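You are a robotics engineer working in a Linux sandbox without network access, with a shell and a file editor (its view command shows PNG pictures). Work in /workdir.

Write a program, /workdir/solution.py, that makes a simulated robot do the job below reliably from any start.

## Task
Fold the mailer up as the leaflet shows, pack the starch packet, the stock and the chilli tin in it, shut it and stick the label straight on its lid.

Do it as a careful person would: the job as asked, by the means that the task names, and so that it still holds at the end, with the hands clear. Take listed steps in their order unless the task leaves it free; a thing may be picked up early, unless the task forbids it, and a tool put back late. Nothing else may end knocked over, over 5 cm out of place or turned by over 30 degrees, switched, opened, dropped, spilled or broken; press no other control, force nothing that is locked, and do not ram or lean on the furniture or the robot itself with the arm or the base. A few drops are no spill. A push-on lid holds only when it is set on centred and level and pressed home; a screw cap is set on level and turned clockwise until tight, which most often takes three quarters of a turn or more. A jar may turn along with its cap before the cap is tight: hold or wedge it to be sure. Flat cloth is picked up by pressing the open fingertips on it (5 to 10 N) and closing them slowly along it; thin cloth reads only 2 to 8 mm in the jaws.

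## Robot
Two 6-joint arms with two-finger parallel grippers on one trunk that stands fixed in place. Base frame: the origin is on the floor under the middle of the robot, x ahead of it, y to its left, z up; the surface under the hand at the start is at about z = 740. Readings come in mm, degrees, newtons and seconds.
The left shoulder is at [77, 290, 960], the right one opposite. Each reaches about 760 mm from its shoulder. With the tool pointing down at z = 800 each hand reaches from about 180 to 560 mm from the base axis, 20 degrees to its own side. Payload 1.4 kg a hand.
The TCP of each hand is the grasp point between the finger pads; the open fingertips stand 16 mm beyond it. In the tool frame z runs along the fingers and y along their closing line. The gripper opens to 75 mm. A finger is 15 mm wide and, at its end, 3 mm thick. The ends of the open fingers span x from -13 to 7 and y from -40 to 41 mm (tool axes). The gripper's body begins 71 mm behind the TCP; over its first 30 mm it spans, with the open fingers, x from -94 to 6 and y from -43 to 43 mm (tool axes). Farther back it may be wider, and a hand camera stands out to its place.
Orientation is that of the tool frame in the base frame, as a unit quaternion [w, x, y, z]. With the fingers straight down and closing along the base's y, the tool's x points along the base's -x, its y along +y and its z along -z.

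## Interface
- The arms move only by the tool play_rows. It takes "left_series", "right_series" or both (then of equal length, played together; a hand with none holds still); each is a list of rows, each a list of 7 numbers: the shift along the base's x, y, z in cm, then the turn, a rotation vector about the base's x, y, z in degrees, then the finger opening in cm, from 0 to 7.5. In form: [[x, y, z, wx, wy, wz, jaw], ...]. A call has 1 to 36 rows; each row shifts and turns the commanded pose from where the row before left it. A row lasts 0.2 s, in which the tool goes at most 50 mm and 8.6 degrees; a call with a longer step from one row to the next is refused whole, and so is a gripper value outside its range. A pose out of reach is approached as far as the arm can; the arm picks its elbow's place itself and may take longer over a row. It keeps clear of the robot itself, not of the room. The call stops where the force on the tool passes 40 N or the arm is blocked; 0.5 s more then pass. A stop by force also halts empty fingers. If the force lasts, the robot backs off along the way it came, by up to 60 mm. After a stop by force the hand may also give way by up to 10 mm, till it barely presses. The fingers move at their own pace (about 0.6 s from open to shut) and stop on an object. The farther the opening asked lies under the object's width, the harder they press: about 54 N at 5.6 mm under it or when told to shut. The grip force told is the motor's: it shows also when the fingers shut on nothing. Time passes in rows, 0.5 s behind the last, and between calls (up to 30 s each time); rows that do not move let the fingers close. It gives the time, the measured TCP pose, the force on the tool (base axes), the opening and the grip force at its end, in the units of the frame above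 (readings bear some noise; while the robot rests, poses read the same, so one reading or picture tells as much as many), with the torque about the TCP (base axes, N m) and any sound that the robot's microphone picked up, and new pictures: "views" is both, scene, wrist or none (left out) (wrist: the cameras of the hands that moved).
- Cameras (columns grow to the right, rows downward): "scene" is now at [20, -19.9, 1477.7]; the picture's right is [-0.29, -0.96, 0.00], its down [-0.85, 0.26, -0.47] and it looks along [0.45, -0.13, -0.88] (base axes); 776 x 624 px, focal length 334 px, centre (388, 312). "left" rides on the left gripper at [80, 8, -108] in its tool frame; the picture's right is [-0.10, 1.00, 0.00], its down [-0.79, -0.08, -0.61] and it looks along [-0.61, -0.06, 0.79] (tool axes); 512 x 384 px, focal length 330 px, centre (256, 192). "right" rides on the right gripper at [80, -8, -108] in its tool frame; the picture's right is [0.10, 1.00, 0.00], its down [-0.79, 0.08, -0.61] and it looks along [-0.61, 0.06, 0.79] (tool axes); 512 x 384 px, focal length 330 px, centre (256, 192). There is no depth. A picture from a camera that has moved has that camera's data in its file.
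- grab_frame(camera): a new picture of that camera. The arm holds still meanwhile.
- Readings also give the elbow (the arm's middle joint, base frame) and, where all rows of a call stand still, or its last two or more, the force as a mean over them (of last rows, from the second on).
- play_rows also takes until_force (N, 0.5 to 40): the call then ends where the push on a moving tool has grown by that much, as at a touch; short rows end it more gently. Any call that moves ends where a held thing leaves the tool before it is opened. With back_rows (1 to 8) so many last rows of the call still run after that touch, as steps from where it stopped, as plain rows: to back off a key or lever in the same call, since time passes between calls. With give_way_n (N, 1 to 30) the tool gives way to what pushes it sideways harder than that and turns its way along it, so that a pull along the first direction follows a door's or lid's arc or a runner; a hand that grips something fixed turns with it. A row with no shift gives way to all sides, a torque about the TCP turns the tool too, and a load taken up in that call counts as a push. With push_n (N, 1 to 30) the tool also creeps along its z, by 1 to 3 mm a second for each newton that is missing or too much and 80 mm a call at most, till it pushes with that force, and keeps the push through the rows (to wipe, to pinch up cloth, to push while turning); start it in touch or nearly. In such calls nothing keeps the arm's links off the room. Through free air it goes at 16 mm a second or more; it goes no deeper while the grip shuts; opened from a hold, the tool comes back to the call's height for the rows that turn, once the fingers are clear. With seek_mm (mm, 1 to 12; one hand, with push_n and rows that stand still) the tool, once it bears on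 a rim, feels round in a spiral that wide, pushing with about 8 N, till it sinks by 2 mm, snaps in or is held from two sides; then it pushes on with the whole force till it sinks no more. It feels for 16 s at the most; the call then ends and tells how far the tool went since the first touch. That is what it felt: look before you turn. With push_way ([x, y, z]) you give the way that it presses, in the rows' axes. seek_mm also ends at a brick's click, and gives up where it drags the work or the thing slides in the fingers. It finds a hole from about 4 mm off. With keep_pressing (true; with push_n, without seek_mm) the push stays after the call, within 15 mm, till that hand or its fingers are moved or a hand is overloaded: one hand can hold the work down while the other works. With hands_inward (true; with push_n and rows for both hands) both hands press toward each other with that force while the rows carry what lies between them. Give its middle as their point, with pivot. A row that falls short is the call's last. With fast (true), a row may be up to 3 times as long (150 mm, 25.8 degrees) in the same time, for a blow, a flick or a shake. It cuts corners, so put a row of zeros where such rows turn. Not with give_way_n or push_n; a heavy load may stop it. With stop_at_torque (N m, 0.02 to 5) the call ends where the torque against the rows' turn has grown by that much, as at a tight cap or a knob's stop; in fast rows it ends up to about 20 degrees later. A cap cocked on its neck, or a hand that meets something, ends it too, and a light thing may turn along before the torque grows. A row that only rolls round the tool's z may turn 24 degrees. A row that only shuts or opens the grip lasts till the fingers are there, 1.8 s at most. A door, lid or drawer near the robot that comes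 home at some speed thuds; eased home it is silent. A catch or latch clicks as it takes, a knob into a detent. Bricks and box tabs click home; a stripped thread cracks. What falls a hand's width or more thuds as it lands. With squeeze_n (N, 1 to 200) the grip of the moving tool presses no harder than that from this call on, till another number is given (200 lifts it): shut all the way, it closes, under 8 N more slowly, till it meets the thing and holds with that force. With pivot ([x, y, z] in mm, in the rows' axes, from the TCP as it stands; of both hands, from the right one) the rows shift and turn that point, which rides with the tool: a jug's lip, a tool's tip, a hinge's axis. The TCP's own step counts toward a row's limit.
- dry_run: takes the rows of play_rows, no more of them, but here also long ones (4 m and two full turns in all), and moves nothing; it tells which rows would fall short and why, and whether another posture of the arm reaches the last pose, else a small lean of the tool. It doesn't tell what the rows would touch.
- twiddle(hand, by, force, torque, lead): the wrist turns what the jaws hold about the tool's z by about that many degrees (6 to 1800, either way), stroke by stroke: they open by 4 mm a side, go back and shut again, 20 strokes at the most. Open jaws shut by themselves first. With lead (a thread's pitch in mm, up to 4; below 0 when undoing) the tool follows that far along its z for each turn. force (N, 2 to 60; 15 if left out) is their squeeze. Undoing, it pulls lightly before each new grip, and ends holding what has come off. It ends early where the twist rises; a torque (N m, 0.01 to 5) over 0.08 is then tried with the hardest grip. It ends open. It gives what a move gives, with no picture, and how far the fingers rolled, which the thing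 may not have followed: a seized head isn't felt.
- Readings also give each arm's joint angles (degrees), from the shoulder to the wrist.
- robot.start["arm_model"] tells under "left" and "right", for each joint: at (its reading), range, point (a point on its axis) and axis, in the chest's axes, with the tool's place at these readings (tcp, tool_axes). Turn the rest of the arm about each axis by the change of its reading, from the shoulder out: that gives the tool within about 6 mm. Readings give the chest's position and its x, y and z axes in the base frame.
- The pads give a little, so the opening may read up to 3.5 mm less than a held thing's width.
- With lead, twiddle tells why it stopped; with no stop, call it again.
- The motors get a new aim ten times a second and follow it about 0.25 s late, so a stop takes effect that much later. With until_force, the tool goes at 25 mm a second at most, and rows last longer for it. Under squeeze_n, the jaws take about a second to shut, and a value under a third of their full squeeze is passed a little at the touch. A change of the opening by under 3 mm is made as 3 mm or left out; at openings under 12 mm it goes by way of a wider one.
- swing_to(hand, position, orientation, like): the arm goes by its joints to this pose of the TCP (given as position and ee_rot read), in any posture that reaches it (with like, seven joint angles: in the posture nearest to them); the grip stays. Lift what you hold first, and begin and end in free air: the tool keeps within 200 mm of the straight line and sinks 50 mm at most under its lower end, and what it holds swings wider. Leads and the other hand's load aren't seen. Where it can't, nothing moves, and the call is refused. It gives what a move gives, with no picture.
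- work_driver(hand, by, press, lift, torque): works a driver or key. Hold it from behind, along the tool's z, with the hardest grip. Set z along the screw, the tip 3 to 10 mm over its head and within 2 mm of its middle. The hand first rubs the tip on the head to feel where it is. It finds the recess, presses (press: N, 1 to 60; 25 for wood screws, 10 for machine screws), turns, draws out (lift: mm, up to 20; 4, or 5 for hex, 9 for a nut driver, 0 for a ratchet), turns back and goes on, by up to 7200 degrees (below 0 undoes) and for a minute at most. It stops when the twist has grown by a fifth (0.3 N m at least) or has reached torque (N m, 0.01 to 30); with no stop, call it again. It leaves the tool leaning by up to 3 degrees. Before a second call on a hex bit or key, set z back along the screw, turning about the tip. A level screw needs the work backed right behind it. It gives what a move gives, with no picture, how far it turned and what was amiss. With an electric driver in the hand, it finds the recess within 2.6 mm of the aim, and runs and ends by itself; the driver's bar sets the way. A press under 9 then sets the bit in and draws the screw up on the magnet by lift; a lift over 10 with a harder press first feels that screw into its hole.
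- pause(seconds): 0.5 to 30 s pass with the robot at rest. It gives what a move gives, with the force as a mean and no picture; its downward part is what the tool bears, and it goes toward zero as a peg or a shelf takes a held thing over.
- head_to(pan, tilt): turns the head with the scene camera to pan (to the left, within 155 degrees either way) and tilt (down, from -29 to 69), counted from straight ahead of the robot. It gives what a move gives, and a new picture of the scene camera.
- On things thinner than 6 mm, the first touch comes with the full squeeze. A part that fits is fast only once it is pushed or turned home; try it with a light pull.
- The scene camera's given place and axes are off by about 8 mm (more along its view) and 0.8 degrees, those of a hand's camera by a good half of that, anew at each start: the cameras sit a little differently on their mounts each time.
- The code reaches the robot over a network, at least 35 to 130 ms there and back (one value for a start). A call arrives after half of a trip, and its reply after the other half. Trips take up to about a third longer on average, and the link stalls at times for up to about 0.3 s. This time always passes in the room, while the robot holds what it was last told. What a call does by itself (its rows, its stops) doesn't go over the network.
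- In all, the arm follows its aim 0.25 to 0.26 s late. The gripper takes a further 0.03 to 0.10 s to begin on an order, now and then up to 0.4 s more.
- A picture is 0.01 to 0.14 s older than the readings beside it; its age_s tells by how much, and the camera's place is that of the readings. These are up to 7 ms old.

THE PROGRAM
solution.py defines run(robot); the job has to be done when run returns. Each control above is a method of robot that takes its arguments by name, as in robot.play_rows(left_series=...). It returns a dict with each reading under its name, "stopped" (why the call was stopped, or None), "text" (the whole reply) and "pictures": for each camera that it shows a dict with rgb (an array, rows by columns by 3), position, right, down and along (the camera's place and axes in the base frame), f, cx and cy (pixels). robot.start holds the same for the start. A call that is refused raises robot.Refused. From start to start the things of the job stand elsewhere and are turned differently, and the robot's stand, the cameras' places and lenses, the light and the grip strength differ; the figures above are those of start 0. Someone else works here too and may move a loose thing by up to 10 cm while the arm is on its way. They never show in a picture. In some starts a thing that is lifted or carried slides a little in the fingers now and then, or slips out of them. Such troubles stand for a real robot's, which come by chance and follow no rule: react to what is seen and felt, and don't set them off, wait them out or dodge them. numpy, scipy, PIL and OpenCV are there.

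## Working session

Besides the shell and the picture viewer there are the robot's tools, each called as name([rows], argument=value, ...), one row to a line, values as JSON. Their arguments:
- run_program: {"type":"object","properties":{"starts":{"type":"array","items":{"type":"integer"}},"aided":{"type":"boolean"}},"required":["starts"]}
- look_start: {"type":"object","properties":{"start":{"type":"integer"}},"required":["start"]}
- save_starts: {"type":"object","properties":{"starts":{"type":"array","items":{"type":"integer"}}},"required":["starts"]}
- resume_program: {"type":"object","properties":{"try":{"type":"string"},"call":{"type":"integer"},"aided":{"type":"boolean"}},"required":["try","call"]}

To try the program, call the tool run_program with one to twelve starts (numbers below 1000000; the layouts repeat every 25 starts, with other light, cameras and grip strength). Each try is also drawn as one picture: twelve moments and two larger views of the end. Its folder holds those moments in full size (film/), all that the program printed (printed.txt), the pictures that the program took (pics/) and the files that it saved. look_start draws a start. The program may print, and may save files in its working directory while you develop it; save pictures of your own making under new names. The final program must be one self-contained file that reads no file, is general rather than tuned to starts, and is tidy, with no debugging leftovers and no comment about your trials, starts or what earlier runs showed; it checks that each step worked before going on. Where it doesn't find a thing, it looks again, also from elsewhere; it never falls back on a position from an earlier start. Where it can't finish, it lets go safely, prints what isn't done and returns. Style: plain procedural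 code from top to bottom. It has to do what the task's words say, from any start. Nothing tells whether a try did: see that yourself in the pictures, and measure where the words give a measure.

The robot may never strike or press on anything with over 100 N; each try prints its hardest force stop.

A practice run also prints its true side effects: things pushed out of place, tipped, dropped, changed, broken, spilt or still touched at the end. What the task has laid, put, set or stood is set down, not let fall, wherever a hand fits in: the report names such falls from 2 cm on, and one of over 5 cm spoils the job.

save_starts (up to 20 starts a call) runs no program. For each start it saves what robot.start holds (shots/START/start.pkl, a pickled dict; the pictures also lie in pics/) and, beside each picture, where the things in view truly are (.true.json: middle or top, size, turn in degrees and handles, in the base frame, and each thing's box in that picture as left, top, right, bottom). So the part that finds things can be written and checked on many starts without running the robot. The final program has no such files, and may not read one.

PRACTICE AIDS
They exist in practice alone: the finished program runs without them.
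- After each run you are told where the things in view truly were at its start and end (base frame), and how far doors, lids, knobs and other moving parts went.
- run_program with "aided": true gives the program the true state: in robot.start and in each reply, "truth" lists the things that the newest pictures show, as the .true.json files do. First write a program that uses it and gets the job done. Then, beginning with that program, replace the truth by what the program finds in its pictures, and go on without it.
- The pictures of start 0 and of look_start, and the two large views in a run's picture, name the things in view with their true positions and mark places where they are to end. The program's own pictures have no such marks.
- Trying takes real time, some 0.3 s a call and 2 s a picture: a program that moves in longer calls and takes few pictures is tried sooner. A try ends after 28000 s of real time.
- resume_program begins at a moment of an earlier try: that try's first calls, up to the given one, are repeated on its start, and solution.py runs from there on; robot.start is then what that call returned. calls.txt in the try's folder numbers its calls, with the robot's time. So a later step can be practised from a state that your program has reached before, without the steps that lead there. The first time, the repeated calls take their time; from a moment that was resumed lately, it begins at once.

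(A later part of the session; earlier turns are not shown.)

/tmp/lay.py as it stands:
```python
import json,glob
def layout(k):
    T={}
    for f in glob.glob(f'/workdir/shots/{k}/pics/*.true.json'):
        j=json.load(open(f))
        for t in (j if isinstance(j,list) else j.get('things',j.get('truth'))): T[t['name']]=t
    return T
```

View /workdir/pics/m.png

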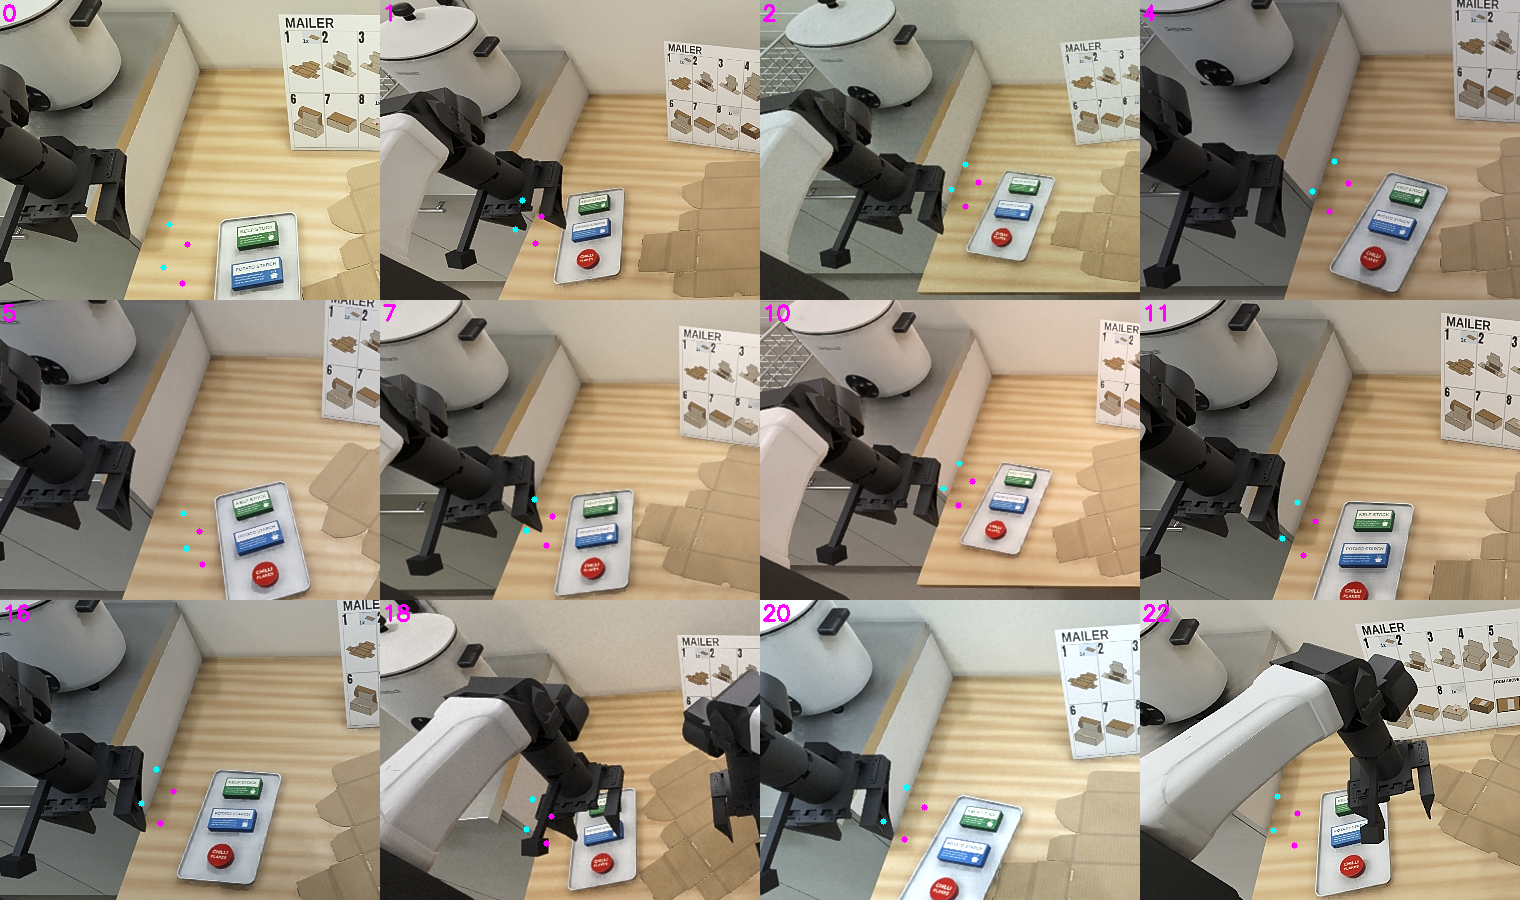

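```bash
cd /workdir; cat src/p7.py; cat /tmp/t3.py
```

```text
# ---------------------------------------------------------------- goods

def block(length, width, height):
    return np.array([[u * length / 2, v * width / 2, z] for u in (-1, 1) for v in (-1, 1) for z in (0, height)])


def disc(diameter, height):
    return np.array([[c * diameter / 2, s * diameter / 2, z] for c, s in zip(*cos_sin(np.arange(0, 360, 15))) for z in (0, height)])


# colour: rows of weights for the logarithms of red, green and blue; shapes: its corners in each way of lying; yaw and lean:
# of the hand in the mailer; v: where it is set down and slid to, so that the row of goods leaves room for the lid's wings
GOODS = {'starch packet': dict(colour=[(-2, 0, 2), (0, -4, 4)], shapes=[block(100, 52, 20), block(100, 20, 52)], yaw=0, lean=26, v=(-46, -46)),
         'stock': dict(colour=[(-3.7, 3.7, 0), (0, 3.7, -3.7)], shapes=[block(85, 50, 20), block(85, 20, 50)], yaw=0, lean=26, v=(19, 3)),
         'chilli tin': dict(colour=[(1.25, -1.6, 0.35)], shapes=[disc(54, 20)], yaw=-90, lean=10, v=(65, 50))}
WAYS = np.array(cos_sin(np.arange(0, 360, 15)))


def coloured(view, name, level=0.55, fringe=0.55):
    """Where a thing's colour reaches the level, with the fringe round it."""
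    logs = cv2.log(cv2.GaussianBlur(view['rgb'], (3, 3), 0).astype(np.float32) + 8) - np.float32([0.5, 0, -0.5]) * np.float32(S['warm'][view['camera']] - 0.42)
    strength = (logs @ np.float32(GOODS[name]['colour']).T).min(2)
    count, labels = cv2.connectedComponents((strength > fringe).astype(np.uint8))
    mask = (np.bincount(labels[strength > level], minlength=count) > (40 if view['camera'] else 4))[labels].astype(np.uint8)
    return cv2.morphologyEx(mask, cv2.MORPH_CLOSE, np.ones((41, 41) if view['camera'] else (7, 7), np.uint8))  # bridges print and glare


def patches(mask):
    outlines = cv2.findContours(cv2.morphologyEx(mask, cv2.MORPH_CLOSE, np.ones((3, 3), np.uint8)), cv2.RETR_EXTERNAL, cv2.CHAIN_APPROX_SIMPLE)[0]
    return [outline[:, 0] for outline in outlines if cv2.contourArea(outline) > 60]


def goods_patches(view, name):
    return [pixels for fringe in (0.55, 0.3, 0.13) for pixels in patches(coloured(view, name, 0.55, fringe))]


def flattened(view, picture, frame, length, width):
    """What a picture shows on a rectangle of a plane, in 1 mm cells; rows run along the frame's x."""
    cells = np.moveaxis(np.mgrid[:length, :width, :1][..., 0], 0, -1) - [(length - 1) / 2, (width - 1) / 2, 0]
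    return cv2.remap(picture, project(view, frame[0] + cells @ frame[1].T).astype(np.float32), None, cv2.INTER_LINEAR)


def footprint(view, pixels, z):
    """Middle, heading of the longer side, length and width of the rectangle round these pixels, taken to lie at height z."""
    rays = np.c_[(pixels - view['centre']) / view['f'], np.ones(len(pixels))] @ view['axes'].T
    points = view['position'] + rays * (z - view['position'][2]) / np.minimum(rays[:, 2:], -0.01)
    middle, size, heading = cv2.minAreaRect(points[:, :2].astype(np.float32))
    return np.array([*middle, z]), (heading + 90 * (size[0] > size[1])) % 180 - 90, max(size), min(size)


def fit_outline(view, pixels, corners, frame, spread):
    """Moves a convex thing until its outline is that of the pixels. Returns the misfit in pixels, and its frame."""
    reach, limits = (pixels @ WAYS).max(0) + 0.5, np.subtract(view['rgb'].shape[1::-1], 1)

    def moved(x):
        return frame[0] + frame[1] @ (x * spread)[:3], frame[1] @ turn((x * spread)[3:])

    def misses(x):
        origin, axes = moved(x)
        outline = project(view, origin + corners @ axes.T)
        seen = np.clip(outline, 0, limits)
        return np.r_[(seen @ WAYS).max(0) - reach, np.abs(outline - seen).max() / 2, 2 * x]

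    fit = least_squares(misses, np.zeros(6), loss='soft_l1', max_nfev=25)
    return np.abs(fit.fun[:-6]).mean(), moved(fit.x)


def find_goods(name):
    """Frame and corners of a thing that lies on the tray or the table, or None."""
    shapes, found = GOODS[name]['shapes'], []
    for view in fresh_views():
        for pixels in goods_patches(view, name):
            middle, heading, _, _ = footprint(view, pixels, TABLE + 18)
            if 180 < middle[0] < 720 and -350 < middle[1] < 680:
                for corners in shapes:
                    misfit, frame = fit_outline(view, pixels, corners, (middle - 14 * UP, spin(2, heading)), [60, 60, 0.1, 0.05, 0.05, 30 if view['camera'] else 0.05])
                    found.append((misfit / 5.5 + 0.3 * (corners is not shapes[0]), frame, corners))
    misfit, *thing = min(found, key=lambda entry: entry[0], default=[np.inf])
    return thing if misfit < 1 else None


def still_there(name, thing):
    """Whether the hand's camera shows the thing within the outline that it had."""
    view, ((origin, axes), corners) = plain_view(LEFT), thing
    outline = cv2.convexHull(project(view, origin + corners @ axes.T).astype(np.float32))[:, 0]
    return any(((pixels @ WAYS).max(0) - (outline @ WAYS).max(0)).max() < 25 and cv2.contourArea(pixels) > 0.3 * cv2.contourArea(outline)
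               for pixels in goods_patches(view, name))


def is_packed(name):
    """Whether the newest pictures show the thing's colour inside the mailer."""
    origin, axes = mailer_frame()
    return any(flattened(view, coloured(view, name, 0.9, 0.9), (origin + 23 * UP, axes), 116, 204).sum() > 350 for view in fresh_views())


def seek(side, find):
    """Looks for a thing with the hand out of the head's way, and then from other places."""
    for x, y, yaw in ((240, 395, 0), (330, 330, 60), (440, 370, -70), (300, 280, 0)):
        move({side: rise(side, 200) + [pose(side, [x, y, 240], tool(yaw), 72, frame=frame_at([0, 0, 0]))]}, free=True, views='both')
        thing = find()
        if thing:
            return thing
    raise Trouble('the thing is not to be seen')


def close_in(side, find, lookout):
    """Finds a thing and looks again from its lookout, until it lies where it was last seen."""
    thing = seek(side, find)
    for _ in range(5):
        aim = lookout(thing)
        move({side: rise(side, 110) + [raised(aim, 40), aim]}, free=True, views='wrist')
        thing = find()
        if not thing:
            thing = seek(side, find)
        elif np.linalg.norm(lookout(thing)[0] - aim[0]) < 25 and np.linalg.norm(turn_of(lookout(thing)[1] @ aim[1].T)) < 20:
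            return thing
    raise Trouble('the thing does not keep its place')


def goods_lookout(grip):
    return within_reach(LEFT, (grip[0] + 52 * unit(grip[1][:, 0] * [1, 1, 0]) + 60 * UP, *grip[1:]), margin=4)


def goods_grip(thing, lean):
    """Of the grips across a thing, the nearest that keeps the arm off its limits and the camera off the mailer, the robot's stand and the table's side."""
    def grip(R):
        aim = within_reach(LEFT, ([*origin[:2], TABLE + 8] - R @ TIP, R, 72 - 10 * (S['tries'] % 2), NO_PUSH), margin=4)
        return raised(aim, 30 * abs(aim[1][2, 1]))

    def ease(aim):
        rooms = [15]
        for stage in (aim, goods_lookout(aim)):
            camera = stage[0] + stage[1] @ [80, 8, -108]
            rooms += [3 * leeway(LEFT, stage), camera[0] - 205, np.linalg.norm(card - camera, axis=1).min() - 45, (origin[1] + 60 - camera[1]) / 4]
        return min(rooms) - 80 * abs(aim[1][2, 1]) - np.linalg.norm(turn_of(aim[1] @ S['aim'][LEFT][1].T)) / 14

    (origin, axes), corners = thing
    turns, shifts = panel_frames(*mailer_frame(), S['mailer'][HINGES:])
    card = np.einsum('nij,nj->ni', turns[M['panel']], M['points']) + shifts[M['panel']]
    ways = (axes, spin(2, 180) @ axes) if len(corners) == 8 else [spin(2, heading) for heading in range(-90, 91, 30)]
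    return max((grip(R @ tool(0, lean)) for R in ways), key=ease)


def make_room(name, grip):
    """Slides a thing away from a neighbour that lies where a finger is to come down. Returns whether it did."""
    view, top = plain_view(LEFT), raised(backed(grip, 0, 0), 16)
    others, across = sum(coloured(view, other) for other in GOODS if other != name), grip[1][:, 1]
    axes = np.array([np.cross(across, UP), across, UP]).T
    for away in (across, -across):
        if flattened(view, others, (top[0] + top[1] @ TIP - grip[2] / 2 * away, axes), 30, 12).sum() > 30:
            there = top[0] + 22 * away, *top[1:]
            move({LEFT: [raised(top, 30)]}, free=True)
            move({LEFT: [top, pressing(top, 4), (*there[:3], 2.5 * away - 4 * UP), (*there[:3], 2.5 * away - 4 * UP), there]}, 5)
            return True
    return False


def grip_offset(name, corners):
    """How far a held thing lies from its place between the fingertips, in the mailer's axes."""
    view, (p, R), axes = plain_view(LEFT), measured(LEFT), mailer_frame()[1]
    expected = p + R @ TIP - 4 * UP, axes @ spin(2, GOODS[name]['yaw'])
    fits = [fit_outline(view, pixels, corners, expected, [15, 2, 4, 3, 15, 3]) for pixels in goods_patches(view, name)]
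    misfit, (centre, _) = min(fits, key=lambda fit: fit[0], default=(np.inf, expected))
    return np.clip(axes.T @ (centre - expected[0]) * (misfit < 8), [-10, -12, -10], [14, 12, 2])


def pack(name):
    """The left hand sets a thing down in the mailer and slides it up to the one before."""
    yaw, lean, (first, last) = (GOODS[name][key] for key in ('yaw', 'lean', 'v'))

    def aim(u, v, z, jaw=0, push=NO_PUSH):
        return pose(LEFT, [u, v, z] - offset, tool(yaw, lean, yaw), jaw, 0, push)

    def check_grip():
        require(abs(opening(LEFT) - width) < 7, f'the {name} is not in the fingers')

    if is_packed(name):
        return
    offset = np.zeros(3)
    move({LEFT: rise(LEFT) + [pose(LEFT, [-35, 290, 150], tool(0, 15), 72)]})
    for _ in range(3):
        thing = close_in(LEFT, lambda: find_goods(name), lambda thing: goods_lookout(goods_grip(thing, lean)))
        grip, width = goods_grip(thing, lean), np.ptp(thing[1][:, 1])
        if not make_room(name, grip):
            break
    move({LEFT: [backed(grip, 40), backed(grip, 24)]}, 15, rest=1, views='wrist')
    require(still_there(name, thing), f'the {name} has been moved')
    move({LEFT: [grip]}, 7, rest=1)
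    keep_up(LEFT, 10)
    move({LEFT: [backed(grip, 0, 0)] * 6}, squeeze_n=25)
    check_grip()
    try:
        move({LEFT: [raised(S['aim'][LEFT], 30)]}, 10)
        check_grip()
        move({LEFT: [raised(S['aim'][LEFT], 20), pose(LEFT, [-35, 300, 75], tool(0, lean), 0), aim(-35, 240, 103), aim(-30, first, 103)]}, 25, free=True, views='both')
        check_grip()
        observe()
        offset = grip_offset(name, thing[1])
        move({LEFT: [aim(0, first, 103), aim(0, first, 32)]}, 14)
        move({LEFT: [aim(0, first, 7)]}, 5, rest=1)
        require(tip_error(LEFT)[2] < 30, f'the {name} does not go down into the mailer')
    except Trouble:
        if abs(opening(LEFT) - width) < 7:
            move({LEFT: rise(LEFT, 125) + [pose(LEFT, [-35, 260, 110], tool(0, lean), 0), raised(backed(grip, 0, 0), 60)]}, 25, free=True)
            move({LEFT: [backed(grip, 0, 0)] * 3 + [grip] * 4}, 7)
        raise
    move({LEFT: [aim(8, last, 8, 0, unit([8, last - first, 0]))]}, 4, rest=2)
    move({LEFT: [aim(8, last, 7, 0, -2 * UP)] * 2 + [aim(8, last + 2, 7, width + 7)] * 4 + [aim(5, last + 2, 50, width + 7)]}, 10)
    move({LEFT: [aim(0, last + 2, 100, width + 7), aim(-40, last / 2, 135, 60), aim(-40, 215, 160, 60)]}, 25)
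    look()
    require(is_packed(name), f'the {name} is not in the mailer')
import sys; sys.path.insert(0,'/workdir/src'); sys.path.insert(0,'/tmp')
from off import *
from lay import *
rooms=pickle.load(open('/tmp/rooms.pkl','rb'))
for d in glob.glob('/workdir/runs/095_*'):
    k=int(d[-3:])%25
    if k not in rooms: rooms[k]=pickle.load(open(d+'/log.pkl','rb'))['S']['room']
pickle.dump(rooms,open('/tmp/rooms.pkl','wb'))
S.update(errors=all_errors(np.zeros(45)),mailer=np.zeros(VIEWS),tries=0,aim={})
S['mailer'][[0,1,2]]=368,-25,TABLE
for k in M['keys'][1:]:
    n=k if isinstance(k,str) else k[0]
    S['mailer'][slot(k)]={'lid':-10,'tuck':0,'wing':0}.get(n,90)
for k in range(25):
    T=layout(k); S['mailer'][:2]=368,-25
    if k in rooms: S['room']=rooms[k]; S['mailer'][:2]=roomy_place(368,-25,[0],rear=80,left=245,right=185)[:2]
    a=pose(LEFT,[-30,-46,103],tool(0,26),0); b=pose(LEFT,[8,-46,7],tool(0,26),0); c=pose(LEFT,[8,50,7],tool(-90,10,-90),0)
    s=f"{k:2d} {S['mailer'][:2].astype(int)} "+','.join(f"{np.degrees(np.arccos(-x[1][2,2])):.0f}/{leeway(LEFT,x):.0f}" for x in (a,b,c))
    S['aim'][LEFT]=pose(LEFT,[240,395,240],tool(0),72,frame=frame_at([0,0,0]))
    turns, shifts = panel_frames(*mailer_frame(), S['mailer'][HINGES:]); card = np.einsum('nij,nj->ni', turns[M['panel']], M['points']) + shifts[M['panel']]
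    for n in GOODS:
        c=np.array(T[n]['centre']); h=T[n]['yaw']+180 if n!='chilli tin' else 0
        th=((np.array([*c[:2],TABLE+4]),spin(2,h)),GOODS[n]['shapes'][0])
        g=goods_grip(th,GOODS[n]['lean']); lo=goods_lookout(g); R=g[1]
        cl=[np.linalg.norm(card-(x[0]+x[1]@[80,8,-108]),axis=1).min() for x in (g,lo)]
        s+=f" | hd{np.degrees(np.arctan2(-R[1,0],-R[0,0])):4.0f} tl{np.degrees(np.arcsin(R[2,1])):3.0f} lw{leeway(LEFT,g):3.0f},{leeway(LEFT,lo):3.0f} cl{min(cl):4.0f}"
    print(s)
```

```bash
cd /workdir; cat src/p8.py; cat src/p9.py
```

```text
# ---------------------------------------------------------------- lid

def bend_wing(side):
    """Pinches a wing and rolls it forward, which breaks its stiff crease."""
    def aim(a, jaw=0):
        c, s = cos_sin(a)
        return pose(side, [61.5 - 34 * s, 102 + 34 * c, 138], spin(2, a) @ tool(-90, 55, -90), jaw, frame=lid_frame())

    wing, now = ('wing', side), angle(('wing', side))
    if now > 25:
        return
    move({side: rise(side, 170) + [pose(side, [0, 290, 190], tool(-40, 35, -90), 44), backed(aim(now, 44), 90), backed(aim(now, 44), 60)]}, free=True)
    move({side: [aim(now, 44)] + [aim(now)] * 4}, 14, squeeze_n=200)
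    require(holds_card(side), 'the fingers missed a wing')
    move({side: [aim(a) for a in np.linspace(now, 90, 7)]}, 10, rest=2)
    move({side: [aim(a) for a in (70, 50)]}, 12)
    let_go(side, 44, 75)
    move({side: [raised(S['aim'][side], 25)]}, free=True, views='both')
    observe({wing: (42, 10), 'lid': (angle('lid'), 4)}, {wing: (5, 10), 'lid': (angle('lid'), 4)})
    require(angle(wing) > 25, 'a wing does not bend')


def wing_tool(side):
    """The left hand keeps its camera on top, so that its fingers stay below the tuck flap."""
    return tool(90 * side, 60, -90)


def wing_aim(side, a, jaw, force=0, gap=3, r=42):
    """Jaws from the side; the front finger is outside a wing at angle a, the other one behind the lid."""
    c, s = cos_sin(a)
    return pose(side, [61.5 - r * s + gap * c, 102 + r * c + gap * s, 138], wing_tool(side), jaw, side, [-force * c, -force * s, 0], lid_frame())


def squeeze_wing(side):
    """Sweeps a wing in and squeezes it flat against the lid, so that it springs back to a little past square."""
    bend_wing(side)
    now = min(angle(('wing', side)), 95)
    start = wing_aim(side, now, 60, 0, 24)
    move({side: rise(side, 170) + [pose(side, [0, 300, 180], tool(15 * side, 35, -90), 60)] * (side == LEFT) + [backed(start, 120), backed(start, 65)]}, free=True)
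    move({side: [start, wing_aim(side, now, 60, 0, 10)]}, 12)
    stages = [(45, 60, 1.5), (70, 60, 2), (90, 60, 2.5), (110, 56, 3), (130, 46, 3)]
    move({side: [wing_aim(side, *stage) for stage in stages if stage[0] > now]}, 7)
    keep_up(side)
    shut = pose(side, [58.5, 64, 138], wing_tool(side), 0, frame=lid_frame())
    move({side: [wing_aim(side, 150, 34, 2), wing_aim(side, 165, 22, 1)] + [shut] * 5}, 7, squeeze_n=200)
    require(3.5 < opening(side) < 12, 'the fingers missed a wing')
    S['mailer'][slot(('wing', side))] = 172


def hold_lid():
    """The left hand takes the lid by its folded wing, while the right one holds the mailer."""
    if LEFT in S['holds']:
        return
    if RIGHT not in S['holds']:
        hold_side_wall(RIGHT)
    carry([RIGHT], roomy_place(368, 0, [0], rear=65, left=116, right=116))
    hold(RIGHT, 12)
    look()
    squeeze_wing(LEFT)
    let_go(RIGHT, 40, 70)
    S['holds'] = {LEFT: S['aim'][LEFT]}
    move({RIGHT: rise(RIGHT)})
    look({'lid': (angle('lid'), 4)})


def fold_right_wing():
    def aim(u, v, z, jaw):
        return pose(RIGHT, [u, v, z], wing_tool(RIGHT), jaw, 1, frame=lid_frame())

    hold_lid()
    squeeze_wing(RIGHT)
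    S['reply'] = S['robot'].pause(seconds=2)
    move({RIGHT: [aim(65, 64, 138, jaw) for jaw in (14, 28, 42, 56, 70, 70)] + [aim(70, 110, 163, 72), aim(70, 210, 188, 72)]}, 14)
    look({('wing', RIGHT): (96, 8)}, {('wing', RIGHT): (40, 25)})
    require(angle(('wing', RIGHT)) > 88, 'the right wing does not stay in')


def bend_tuck():
    """Pinches the tuck flap and rolls it forward, which breaks its stiff crease."""
    def aim(a, jaw=0):
        c, s = cos_sin(a)
        return pose(RIGHT, [61.5 - 28 * s, 55, 194.5 + 28 * c], spin(1, -a) @ tool(-90, 45, -90), jaw, frame=lid_frame())

    hold_lid()
    now = angle('tuck')
    move({RIGHT: [pose(RIGHT, [30, 220, 260], tool(-45, 45, -90), 50), backed(aim(now, 50), 100)]}, free=True)
    move({RIGHT: [aim(now, 50)] + [aim(now)] * 4}, 14, squeeze_n=200)
    require(holds_card(RIGHT), 'the fingers missed the tuck flap')
    move({RIGHT: [aim(a) for a in np.linspace(now, 86, 7)]}, 8)
    move({RIGHT: [aim(a) for a in (75, 60, 48)]}, 12)
    let_go(RIGHT, 44, 80)
    move({RIGHT: [backed(S['aim'][RIGHT], 30)]}, free=True, views='both')
    observe({'tuck': (42, 10)}, {'tuck': (5, 10)})
    require(angle('tuck') > 28, 'the tuck flap does not bend')


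def gape():
    return 180 - angle('back') - angle('lid')


def tuck_aim(a, forward, jaw, force=0, gap=2, r=43):
    """The lower finger on the tuck flap, which is bent by a."""
    (lid_c, lid_s), (c, s) = cos_sin(gape()), cos_sin(a + 90 - gape())
    point = [61.5 - 120 * lid_c - r * s + gap * c, 40, 74.5 + 120 * lid_s + r * c + gap * s]
    return pose(RIGHT, point, spin(1, -forward) @ tool(-90, 30, -90), jaw, -1, [-force * c, 0, -force * s])


def corner_aim(a, r=45):
    """Jaws round the lid's front edge: one finger holds the tuck flap in, the other lies on the lid."""
    aim = tuck_aim(a, a / 2 - gape(), 2 * r * cos_sin(90 - a / 2)[1] + 3, r=r)
    return (*aim[:3], mailer_frame()[1] @ spin(1, gape() - a / 2) @ [0, 0, -2.5])


def lid_aim(gape, forward, jaw, force=0, gap=1.5):
    """The upper finger on the lid, near its front edge."""
    c, s = cos_sin(gape)
    return pose(RIGHT, [61.5 - 90 * c + gap * s, 40, 74.5 + 90 * s + gap * c], spin(1, -forward) @ tool(-90, 30, -90), jaw, 1, [-force * s, 0, -force * c])


def fold_tuck_under():
    """The left hand leans the lid forward and bears against the right one, which bends the tuck flap under it and grips both."""
    def push(aims, speed, tuck):
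        move({RIGHT: aims, LEFT: [(*leaned[:3], leaned[3] - aim[3] * [1, 1, 0]) for aim in aims]}, speed, rest=1, views='both')
        observe({'lid': (angle('lid') + 1, 4), 'tuck': (tuck, 10)}, shift=10, in_hand=True)

    held, now = S['aim'][LEFT], min(angle('tuck'), 70)
    move({LEFT: [swung(held, [61.5, 0, 74.5], [0, -a, 0], 6) for a in np.linspace(0, gape() - 47, 6)],
          RIGHT: [pose(RIGHT, [0, 200, 280], tool(-80, 35, -90), 70)]}, 9, views='both')
    observe({'lid': (43, 5)}, shift=10, in_hand=True)
    leaned = S['holds'][LEFT] = S['aim'][LEFT]
    move({RIGHT: [tuck_aim(now, 10, 70, 0, 65), tuck_aim(now, 10, 70, 0, 35)]}, free=True)
    move({RIGHT: [tuck_aim(now, 10, 70)]}, 8)
    push([tuck_aim(a, np.interp(a, [50, 115], [10, 20]), np.interp(a, [90, 115], [70, 58]), np.interp(a, [45, 90], [0, 5])) for a in np.arange(now, 116, 7)], 7, 105)
    for a in (114, 120, 126, 132):
        push([corner_aim(a)] * 2, 5, 109)
        if angle('tuck') > 108:
            break
    require(angle('tuck') > 104, 'the tuck flap does not come under the lid')


def tuck_lid_in():
    """The right hand takes lid and tuck flap down until the flap is inside the front wall."""
    hold_lid()
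    fold_tuck_under()
    held = S['holds'].pop(LEFT)
    move({LEFT: [backed(held, far, jaw) for far, jaw in ((0, 10), (5, 24), (20, 36), (45, 44), (100, 44))]}, 10, views='both')
    observe({'lid': (angle('lid'), 5), 'tuck': (angle('tuck'), 6), ('wing', LEFT): (104, 5)}, shift=8, in_hand=True)
    (p, R), jaw, start = measured(RIGHT), S['aim'][RIGHT][2], gape()
    move({RIGHT: [swung((p, R, jaw), [61.5, 0, 74.5], [0, -a, 0], 2.5) for a in np.linspace(0, start - 21, 6)]}, 5, rest=1)
    move({RIGHT: [lid_aim(20, 28, 50, 2), lid_aim(19, 10, 64, 2), lid_aim(18, 0, 72, 2)]}, 6)


def press_lid():
    if S['tries']:
        move({RIGHT: [lid_aim(gape(), 0, 72, 0, 60)]}, free=True)
        move({RIGHT: [lid_aim(gape(), 0, 72)]}, 10)
    move({RIGHT: [lid_aim(8, -5, 72, 3), lid_aim(0, -8, 72, 5)] + [lid_aim(0, -8, 72, 12)] * 8 + [lid_aim(0, -8, 72)]}, 4)
    move({RIGHT: [lid_aim(0, -8, 72, 0, 60)]}, 15)
    look({'lid': (90, 3), 'tuck': (90, 2)}, {'lid': (75, 8), 'tuck': (99, 3)}, {'lid': (55, 10), 'tuck': (65, 10)})
    require(angle('lid') > 85, 'the lid does not stay shut')


# ---------------------------------------------------------------- label

LABEL = block(95, 66, 0)
LID_TOP, LABEL_V = 76.0, -15.0


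def white(view):
    """Where the picture is bright and neither card nor wood."""
    foreign, green = foreign_mask(view['rgb'], S['warm'][view['camera']]), view['rgb'][..., 1]
    brightest = cv2.dilate(cv2.blur(green, (3, 3)), np.ones((21, 21), np.uint8))
    return foreign * (green > np.maximum(0.65 * np.median(green[foreign == 0]), 0.64 * brightest)).astype(np.uint8)


def find_label(middle=(400, -400, TABLE + 75), extent=(440, 520)):
    """Middle and heading of a white rectangle of the label's size on a level area, or None."""
    for view in fresh_views()[::-1]:
        sheet = flattened(view, 255 * white(view), (middle, np.eye(3)), *extent) > 127
        sheet = cv2.morphologyEx(sheet.astype(np.uint8), cv2.MORPH_CLOSE, np.ones((5, 5), np.uint8))
        sheet = cv2.morphologyEx(cv2.fillPoly(sheet, patches(sheet), 1), cv2.MORPH_OPEN, cv2.getStructuringElement(cv2.MORPH_ELLIPSE, (15, 15)))
        for cells in patches(sheet):
            points = middle + np.c_[cells[:, ::-1] - np.subtract(extent, 1) / 2, np.zeros(len(cells))]
            centre, heading, length, width = footprint(view, project(view, points), middle[2])
            if abs(length - 94) < 9 and abs(width - 65) < 7 and cv2.contourArea(cells) > 0.8 * length * width:
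                return centre, heading
    return None


def label_on_lid():
    return find_label(mailer_frame()[0] + LID_TOP * UP, (220, 220))


def turn_mailer():
    """Turns the shut mailer to the left, where the right wrist can lay the label along it."""
    goal = roomy_place(395, -5, [32], rear=65, left=116, right=116)
    for strokes in range(5):
        start = place_of(S['mailer'])
        if (np.abs(start - goal) < np.multiply([18, 25, 5], 1 + strokes / 4)).all():
            return
        drag(np.array([start, (start + goal) / 2, goal]), [0, 92, LID_TOP + 1], 7)
    raise Trouble('the mailer does not slide into place')


def take_label():
    """Pinches the end that stands out of the feeder, aslant where the arm needs it, and peels the label off."""
    def aim(label, along, up, jaw, lean, slant=0):
        R = spin(2, label[1] + slant) @ tool(-90, lean)
        return label[0] + spin(2, label[1]) @ [along, 0, up] - R @ (TIP - [0, jaw / 2, 0]), R, jaw, NO_PUSH

    def ease(way):
        outermost = forward(RIGHT, joints_for(RIGHT, aim(label, -66, -10, 0, *way)))[2][:, 1].min()
        return min(0, leeway(RIGHT, aim(label, -45, 0, 0, *way)) - 4, (outermost - table_edge - 76) / 3)

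    label = close_in(RIGHT, find_label, lambda label: aim(label, -92, 40, 72, 25))
    table_edge = np.percentile(4 * (S['room'][120:190] > 0).argmax(1) - 700, 20)  # a wall may stand there
    way = max(((55, 0), (50, 0), (45, 0), (45, -8), (45, 8), (42, -14), (42, 14), (38, 14)), key=ease)
    c, s = cos_sin(way[0])
    depth = 5 + 12.5 * c / s
    jaw = (depth + 14) / s
    move({RIGHT: [aim(label, -80, 14, jaw, *way), aim(label, -66, -depth, jaw, *way)]}, 15, free=True)
    move({RIGHT: [aim(label, -35, -depth, jaw, *way)]}, 8, rest=1)
    keep_up(RIGHT, 9)
    move({RIGHT: [aim(label, -35, 2 - share * depth, share * jaw, *way) for share in (0.8, 0.6, 0.4, 0, 0, 0, 0)]}, squeeze_n=200)
    S['label'] = np.array([[0, 1, 0], [0, 0, 1], [1, 0, 0]]) @ spin(2, -way[1])
    move({RIGHT: [aim(label, along, up, 0, *way) for along, up in ((-39, 20), (-43, 50), (-43, 110))]}, 7)


def held_label():
    """Frame of the label in the right hand, as the left hand's camera sees it, or None."""
    view, (p, R) = plain_view(LEFT), measured(RIGHT)
    axes = R @ S['label'] @ spin(1, 8)
    expected = p + R @ TIP + 31 * axes[:, 0], axes
    middle = project(view, expected[0])
    fits = [fit_outline(view, pixels, LABEL, expected, [6, 6, 4, 4, 5, 4]) for pixels in patches(white(view)) if np.linalg.norm(pixels.mean(0) - middle) < 60]
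    misfit, frame = min(fits, key=lambda fit: fit[0], default=(np.inf, None))
    return frame if misfit < 5 else None


def presser(u, z, R, jaw, force=0):
    return pose(LEFT, [u, LABEL_V, LID_TOP + z], R, jaw, 0, -force * UP)


def lay_label():
    """The right hand lays the label's far end on the lid and lowers the rest; the left one holds it while the right one lets go."""
    def hover(u, v, z, slope):
        return pose(RIGHT, [u, -v, z], MIRROR @ spin(1, slope) @ S['label'].T @ MIRROR, 0)

    def layer(slope):
        c, s = cos_sin(slope)
        return origin + axes @ [49 - length * c, LABEL_V + offset, LID_TOP - 3 + length * s] - R @ TIP, R, 0, NO_PUSH

    if S['label'] is None:
        if label_on_lid():
            return
        take_label()
    slope = next((slope for slope in (30, 35, 40) if leeway(RIGHT, hover(-50, LABEL_V, 84, slope)) > 6), 45) + 25 * abs(S['label'][0, 0])
    move({RIGHT: [hover(40, -220, 190, 45), hover(-19, LABEL_V, 160, slope)], LEFT: [pose(LEFT, [10, 75, 200], tool(-90, 3, -90), 74)]}, 25, free=True, views='both')
    observe()
    label = held_label()
    if not label:
        S['label'] = None
        raise Trouble('the label is not in the fingers')
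    (origin, axes), (p, R) = mailer_frame(), measured(RIGHT)
    skew = spin(2, -np.degrees(np.arctan2(*(axes.T @ label[1][:, 0])[1::-1])))
    span = axes.T @ skew @ (label[0] + 47.5 * label[1][:, 0] - p - R @ TIP)
    R, length, offset, slope = skew @ R, np.clip(np.hypot(span[0], span[2]), 78, 91), -span[1], np.degrees(np.arctan2(-span[2], span[0]))
    move({RIGHT: [raised(layer(slope), 14)]}, 12, free=True)
    move({RIGHT: [layer(a) for a in (slope, slope, 26, 16, 10, 6)]}, 5, rest=1)
    sideways = tool(-90, 25, -90)
    move({LEFT: [presser(28, 55, sideways, 24), presser(28, 20, sideways, 24)]}, 20, free=True)
    move({LEFT: [presser(28, 0, sideways, 24), presser(28, 0, sideways, 24, 7)]}, 5, rest=1)
    laid, S['label'] = layer(6), None
    move({RIGHT: [(laid[0] + jaw / 2 * R[:, 1] * np.sign(R[2, 1]) - back * axes[:, 0], R, jaw, NO_PUSH)
                  for jaw, back in ((6, 0), (14, 0), (16, 0), (16, 0), (16, 12), (16, 40))]}, 4)
    move({RIGHT: rise(RIGHT, 160) + [park(RIGHT)], LEFT: [presser(28, 0, sideways, 24, 7)]})
    move({LEFT: [presser(28, 0, sideways, 24), presser(28, 25, sideways, 24)]}, 15)


def press_label():
    move({LEFT: rise(LEFT, 115) + [presser(20, 25, tool(0, 5), 48)]}, 20, free=True)
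    for u in (8, -15, -38, 40):
        move({LEFT: [presser(u, z, tool(0, 5), 48, force) for z, force in ((16, 0), (0, 0), (0, 8), (0, 8), (0, 0), (16, 0))]}, 8)
    look()
    label = label_on_lid()
    require(label and abs(label[1] - S['mailer'][5]) < 7, 'the label does not lie straight on the lid')


# ---------------------------------------------------------------- the job

def both(name):
    return [(name, side) for side in HANDS]


# what is to be done, the step that does it, and the creases that may have moved when it goes wrong
STEPS = [('find the blank', survey, []),
         ('lay the blank straight', align_blank, []),
         ('fold the left back ear', lambda: fold_back_ear(LEFT), both('back ear')),
         ('fold the right back ear', lambda: fold_back_ear(RIGHT), both('back ear')),
         ('raise the back wall', raise_back_wall, ['back']),
         ('raise the front wall', raise_front_wall, ['front', 'back']),
         ('fold the front ears', fold_front_ears, both('front ear')),
         ('fold the left side wall', lambda: fold_side_wall(LEFT), ['back'] + side_panels(LEFT)),
         ('fold the right side wall', lambda: fold_side_wall(RIGHT), side_panels(RIGHT)),
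         ('pack the starch packet', lambda: pack('starch packet'), ['lid']),
         ('pack the stock', lambda: pack('stock'), ['lid']),
         ('pack the chilli tin', lambda: pack('chilli tin'), ['lid']),
         ('fold the wings', fold_right_wing, ['lid'] + both('wing')),
         ('bend the tuck flap', bend_tuck, ['tuck']),
         ('tuck the lid in', tuck_lid_in, ['lid', 'tuck']),
         ('press the lid home', press_lid, ['lid']),
         ('turn the mailer', turn_mailer, []),
         ('lay the label on the lid', lay_label, []),
         ('press the label down', press_label, [])]


def recover(loose):
    """Frees the working hand, makes the other one hold the mailer again, and looks at what has become of it."""
    for side in HANDS:
        held = S['holds'].get(side)
        if held and (held[2] > 0 or opening(side) > 0.8):
            continue
        withdraw(side)
    hold_on()
    if angle('back') > 22 and angle(('outer', LEFT)) < 70 and not S['holds']:
        hold_by_side_panel(RIGHT)  # until a side wall locks, the lid's weight tips the blank back
    if 'room' in S:
        look({panel: (angle(panel), 8) for panel in loose}, {panel: (45, 28) for panel in loose}, shift=15)


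def attempt(name, step, loose):
    for S['tries'] in range(5):
        try:
            if S['tries']:
                recover(loose)
            step()
            return True
        except (Trouble, S['robot'].Refused) as trouble:
            print(f'{name}: {trouble}')
    return False


def begin(robot):
    S.update(robot=robot, reply=robot.start, command={}, aim={}, lead={}, warm={}, holds={}, locked=set(), label=None, clicks=0, errors=np.zeros((3, 15)),
             mailer=np.zeros(VIEWS), random=np.random.default_rng(0))
    for side in HANDS:
        rebase(side, opening(side))


def run(robot):
    begin(robot)
    for number, step in enumerate(STEPS):
        if not attempt(*step):
            for side in HANDS:
                withdraw(side)
            print('Not done:', ', '.join(name for name, *_ in STEPS[number:]))
            return
    print('The mailer is folded, packed, shut and labelled.')
```

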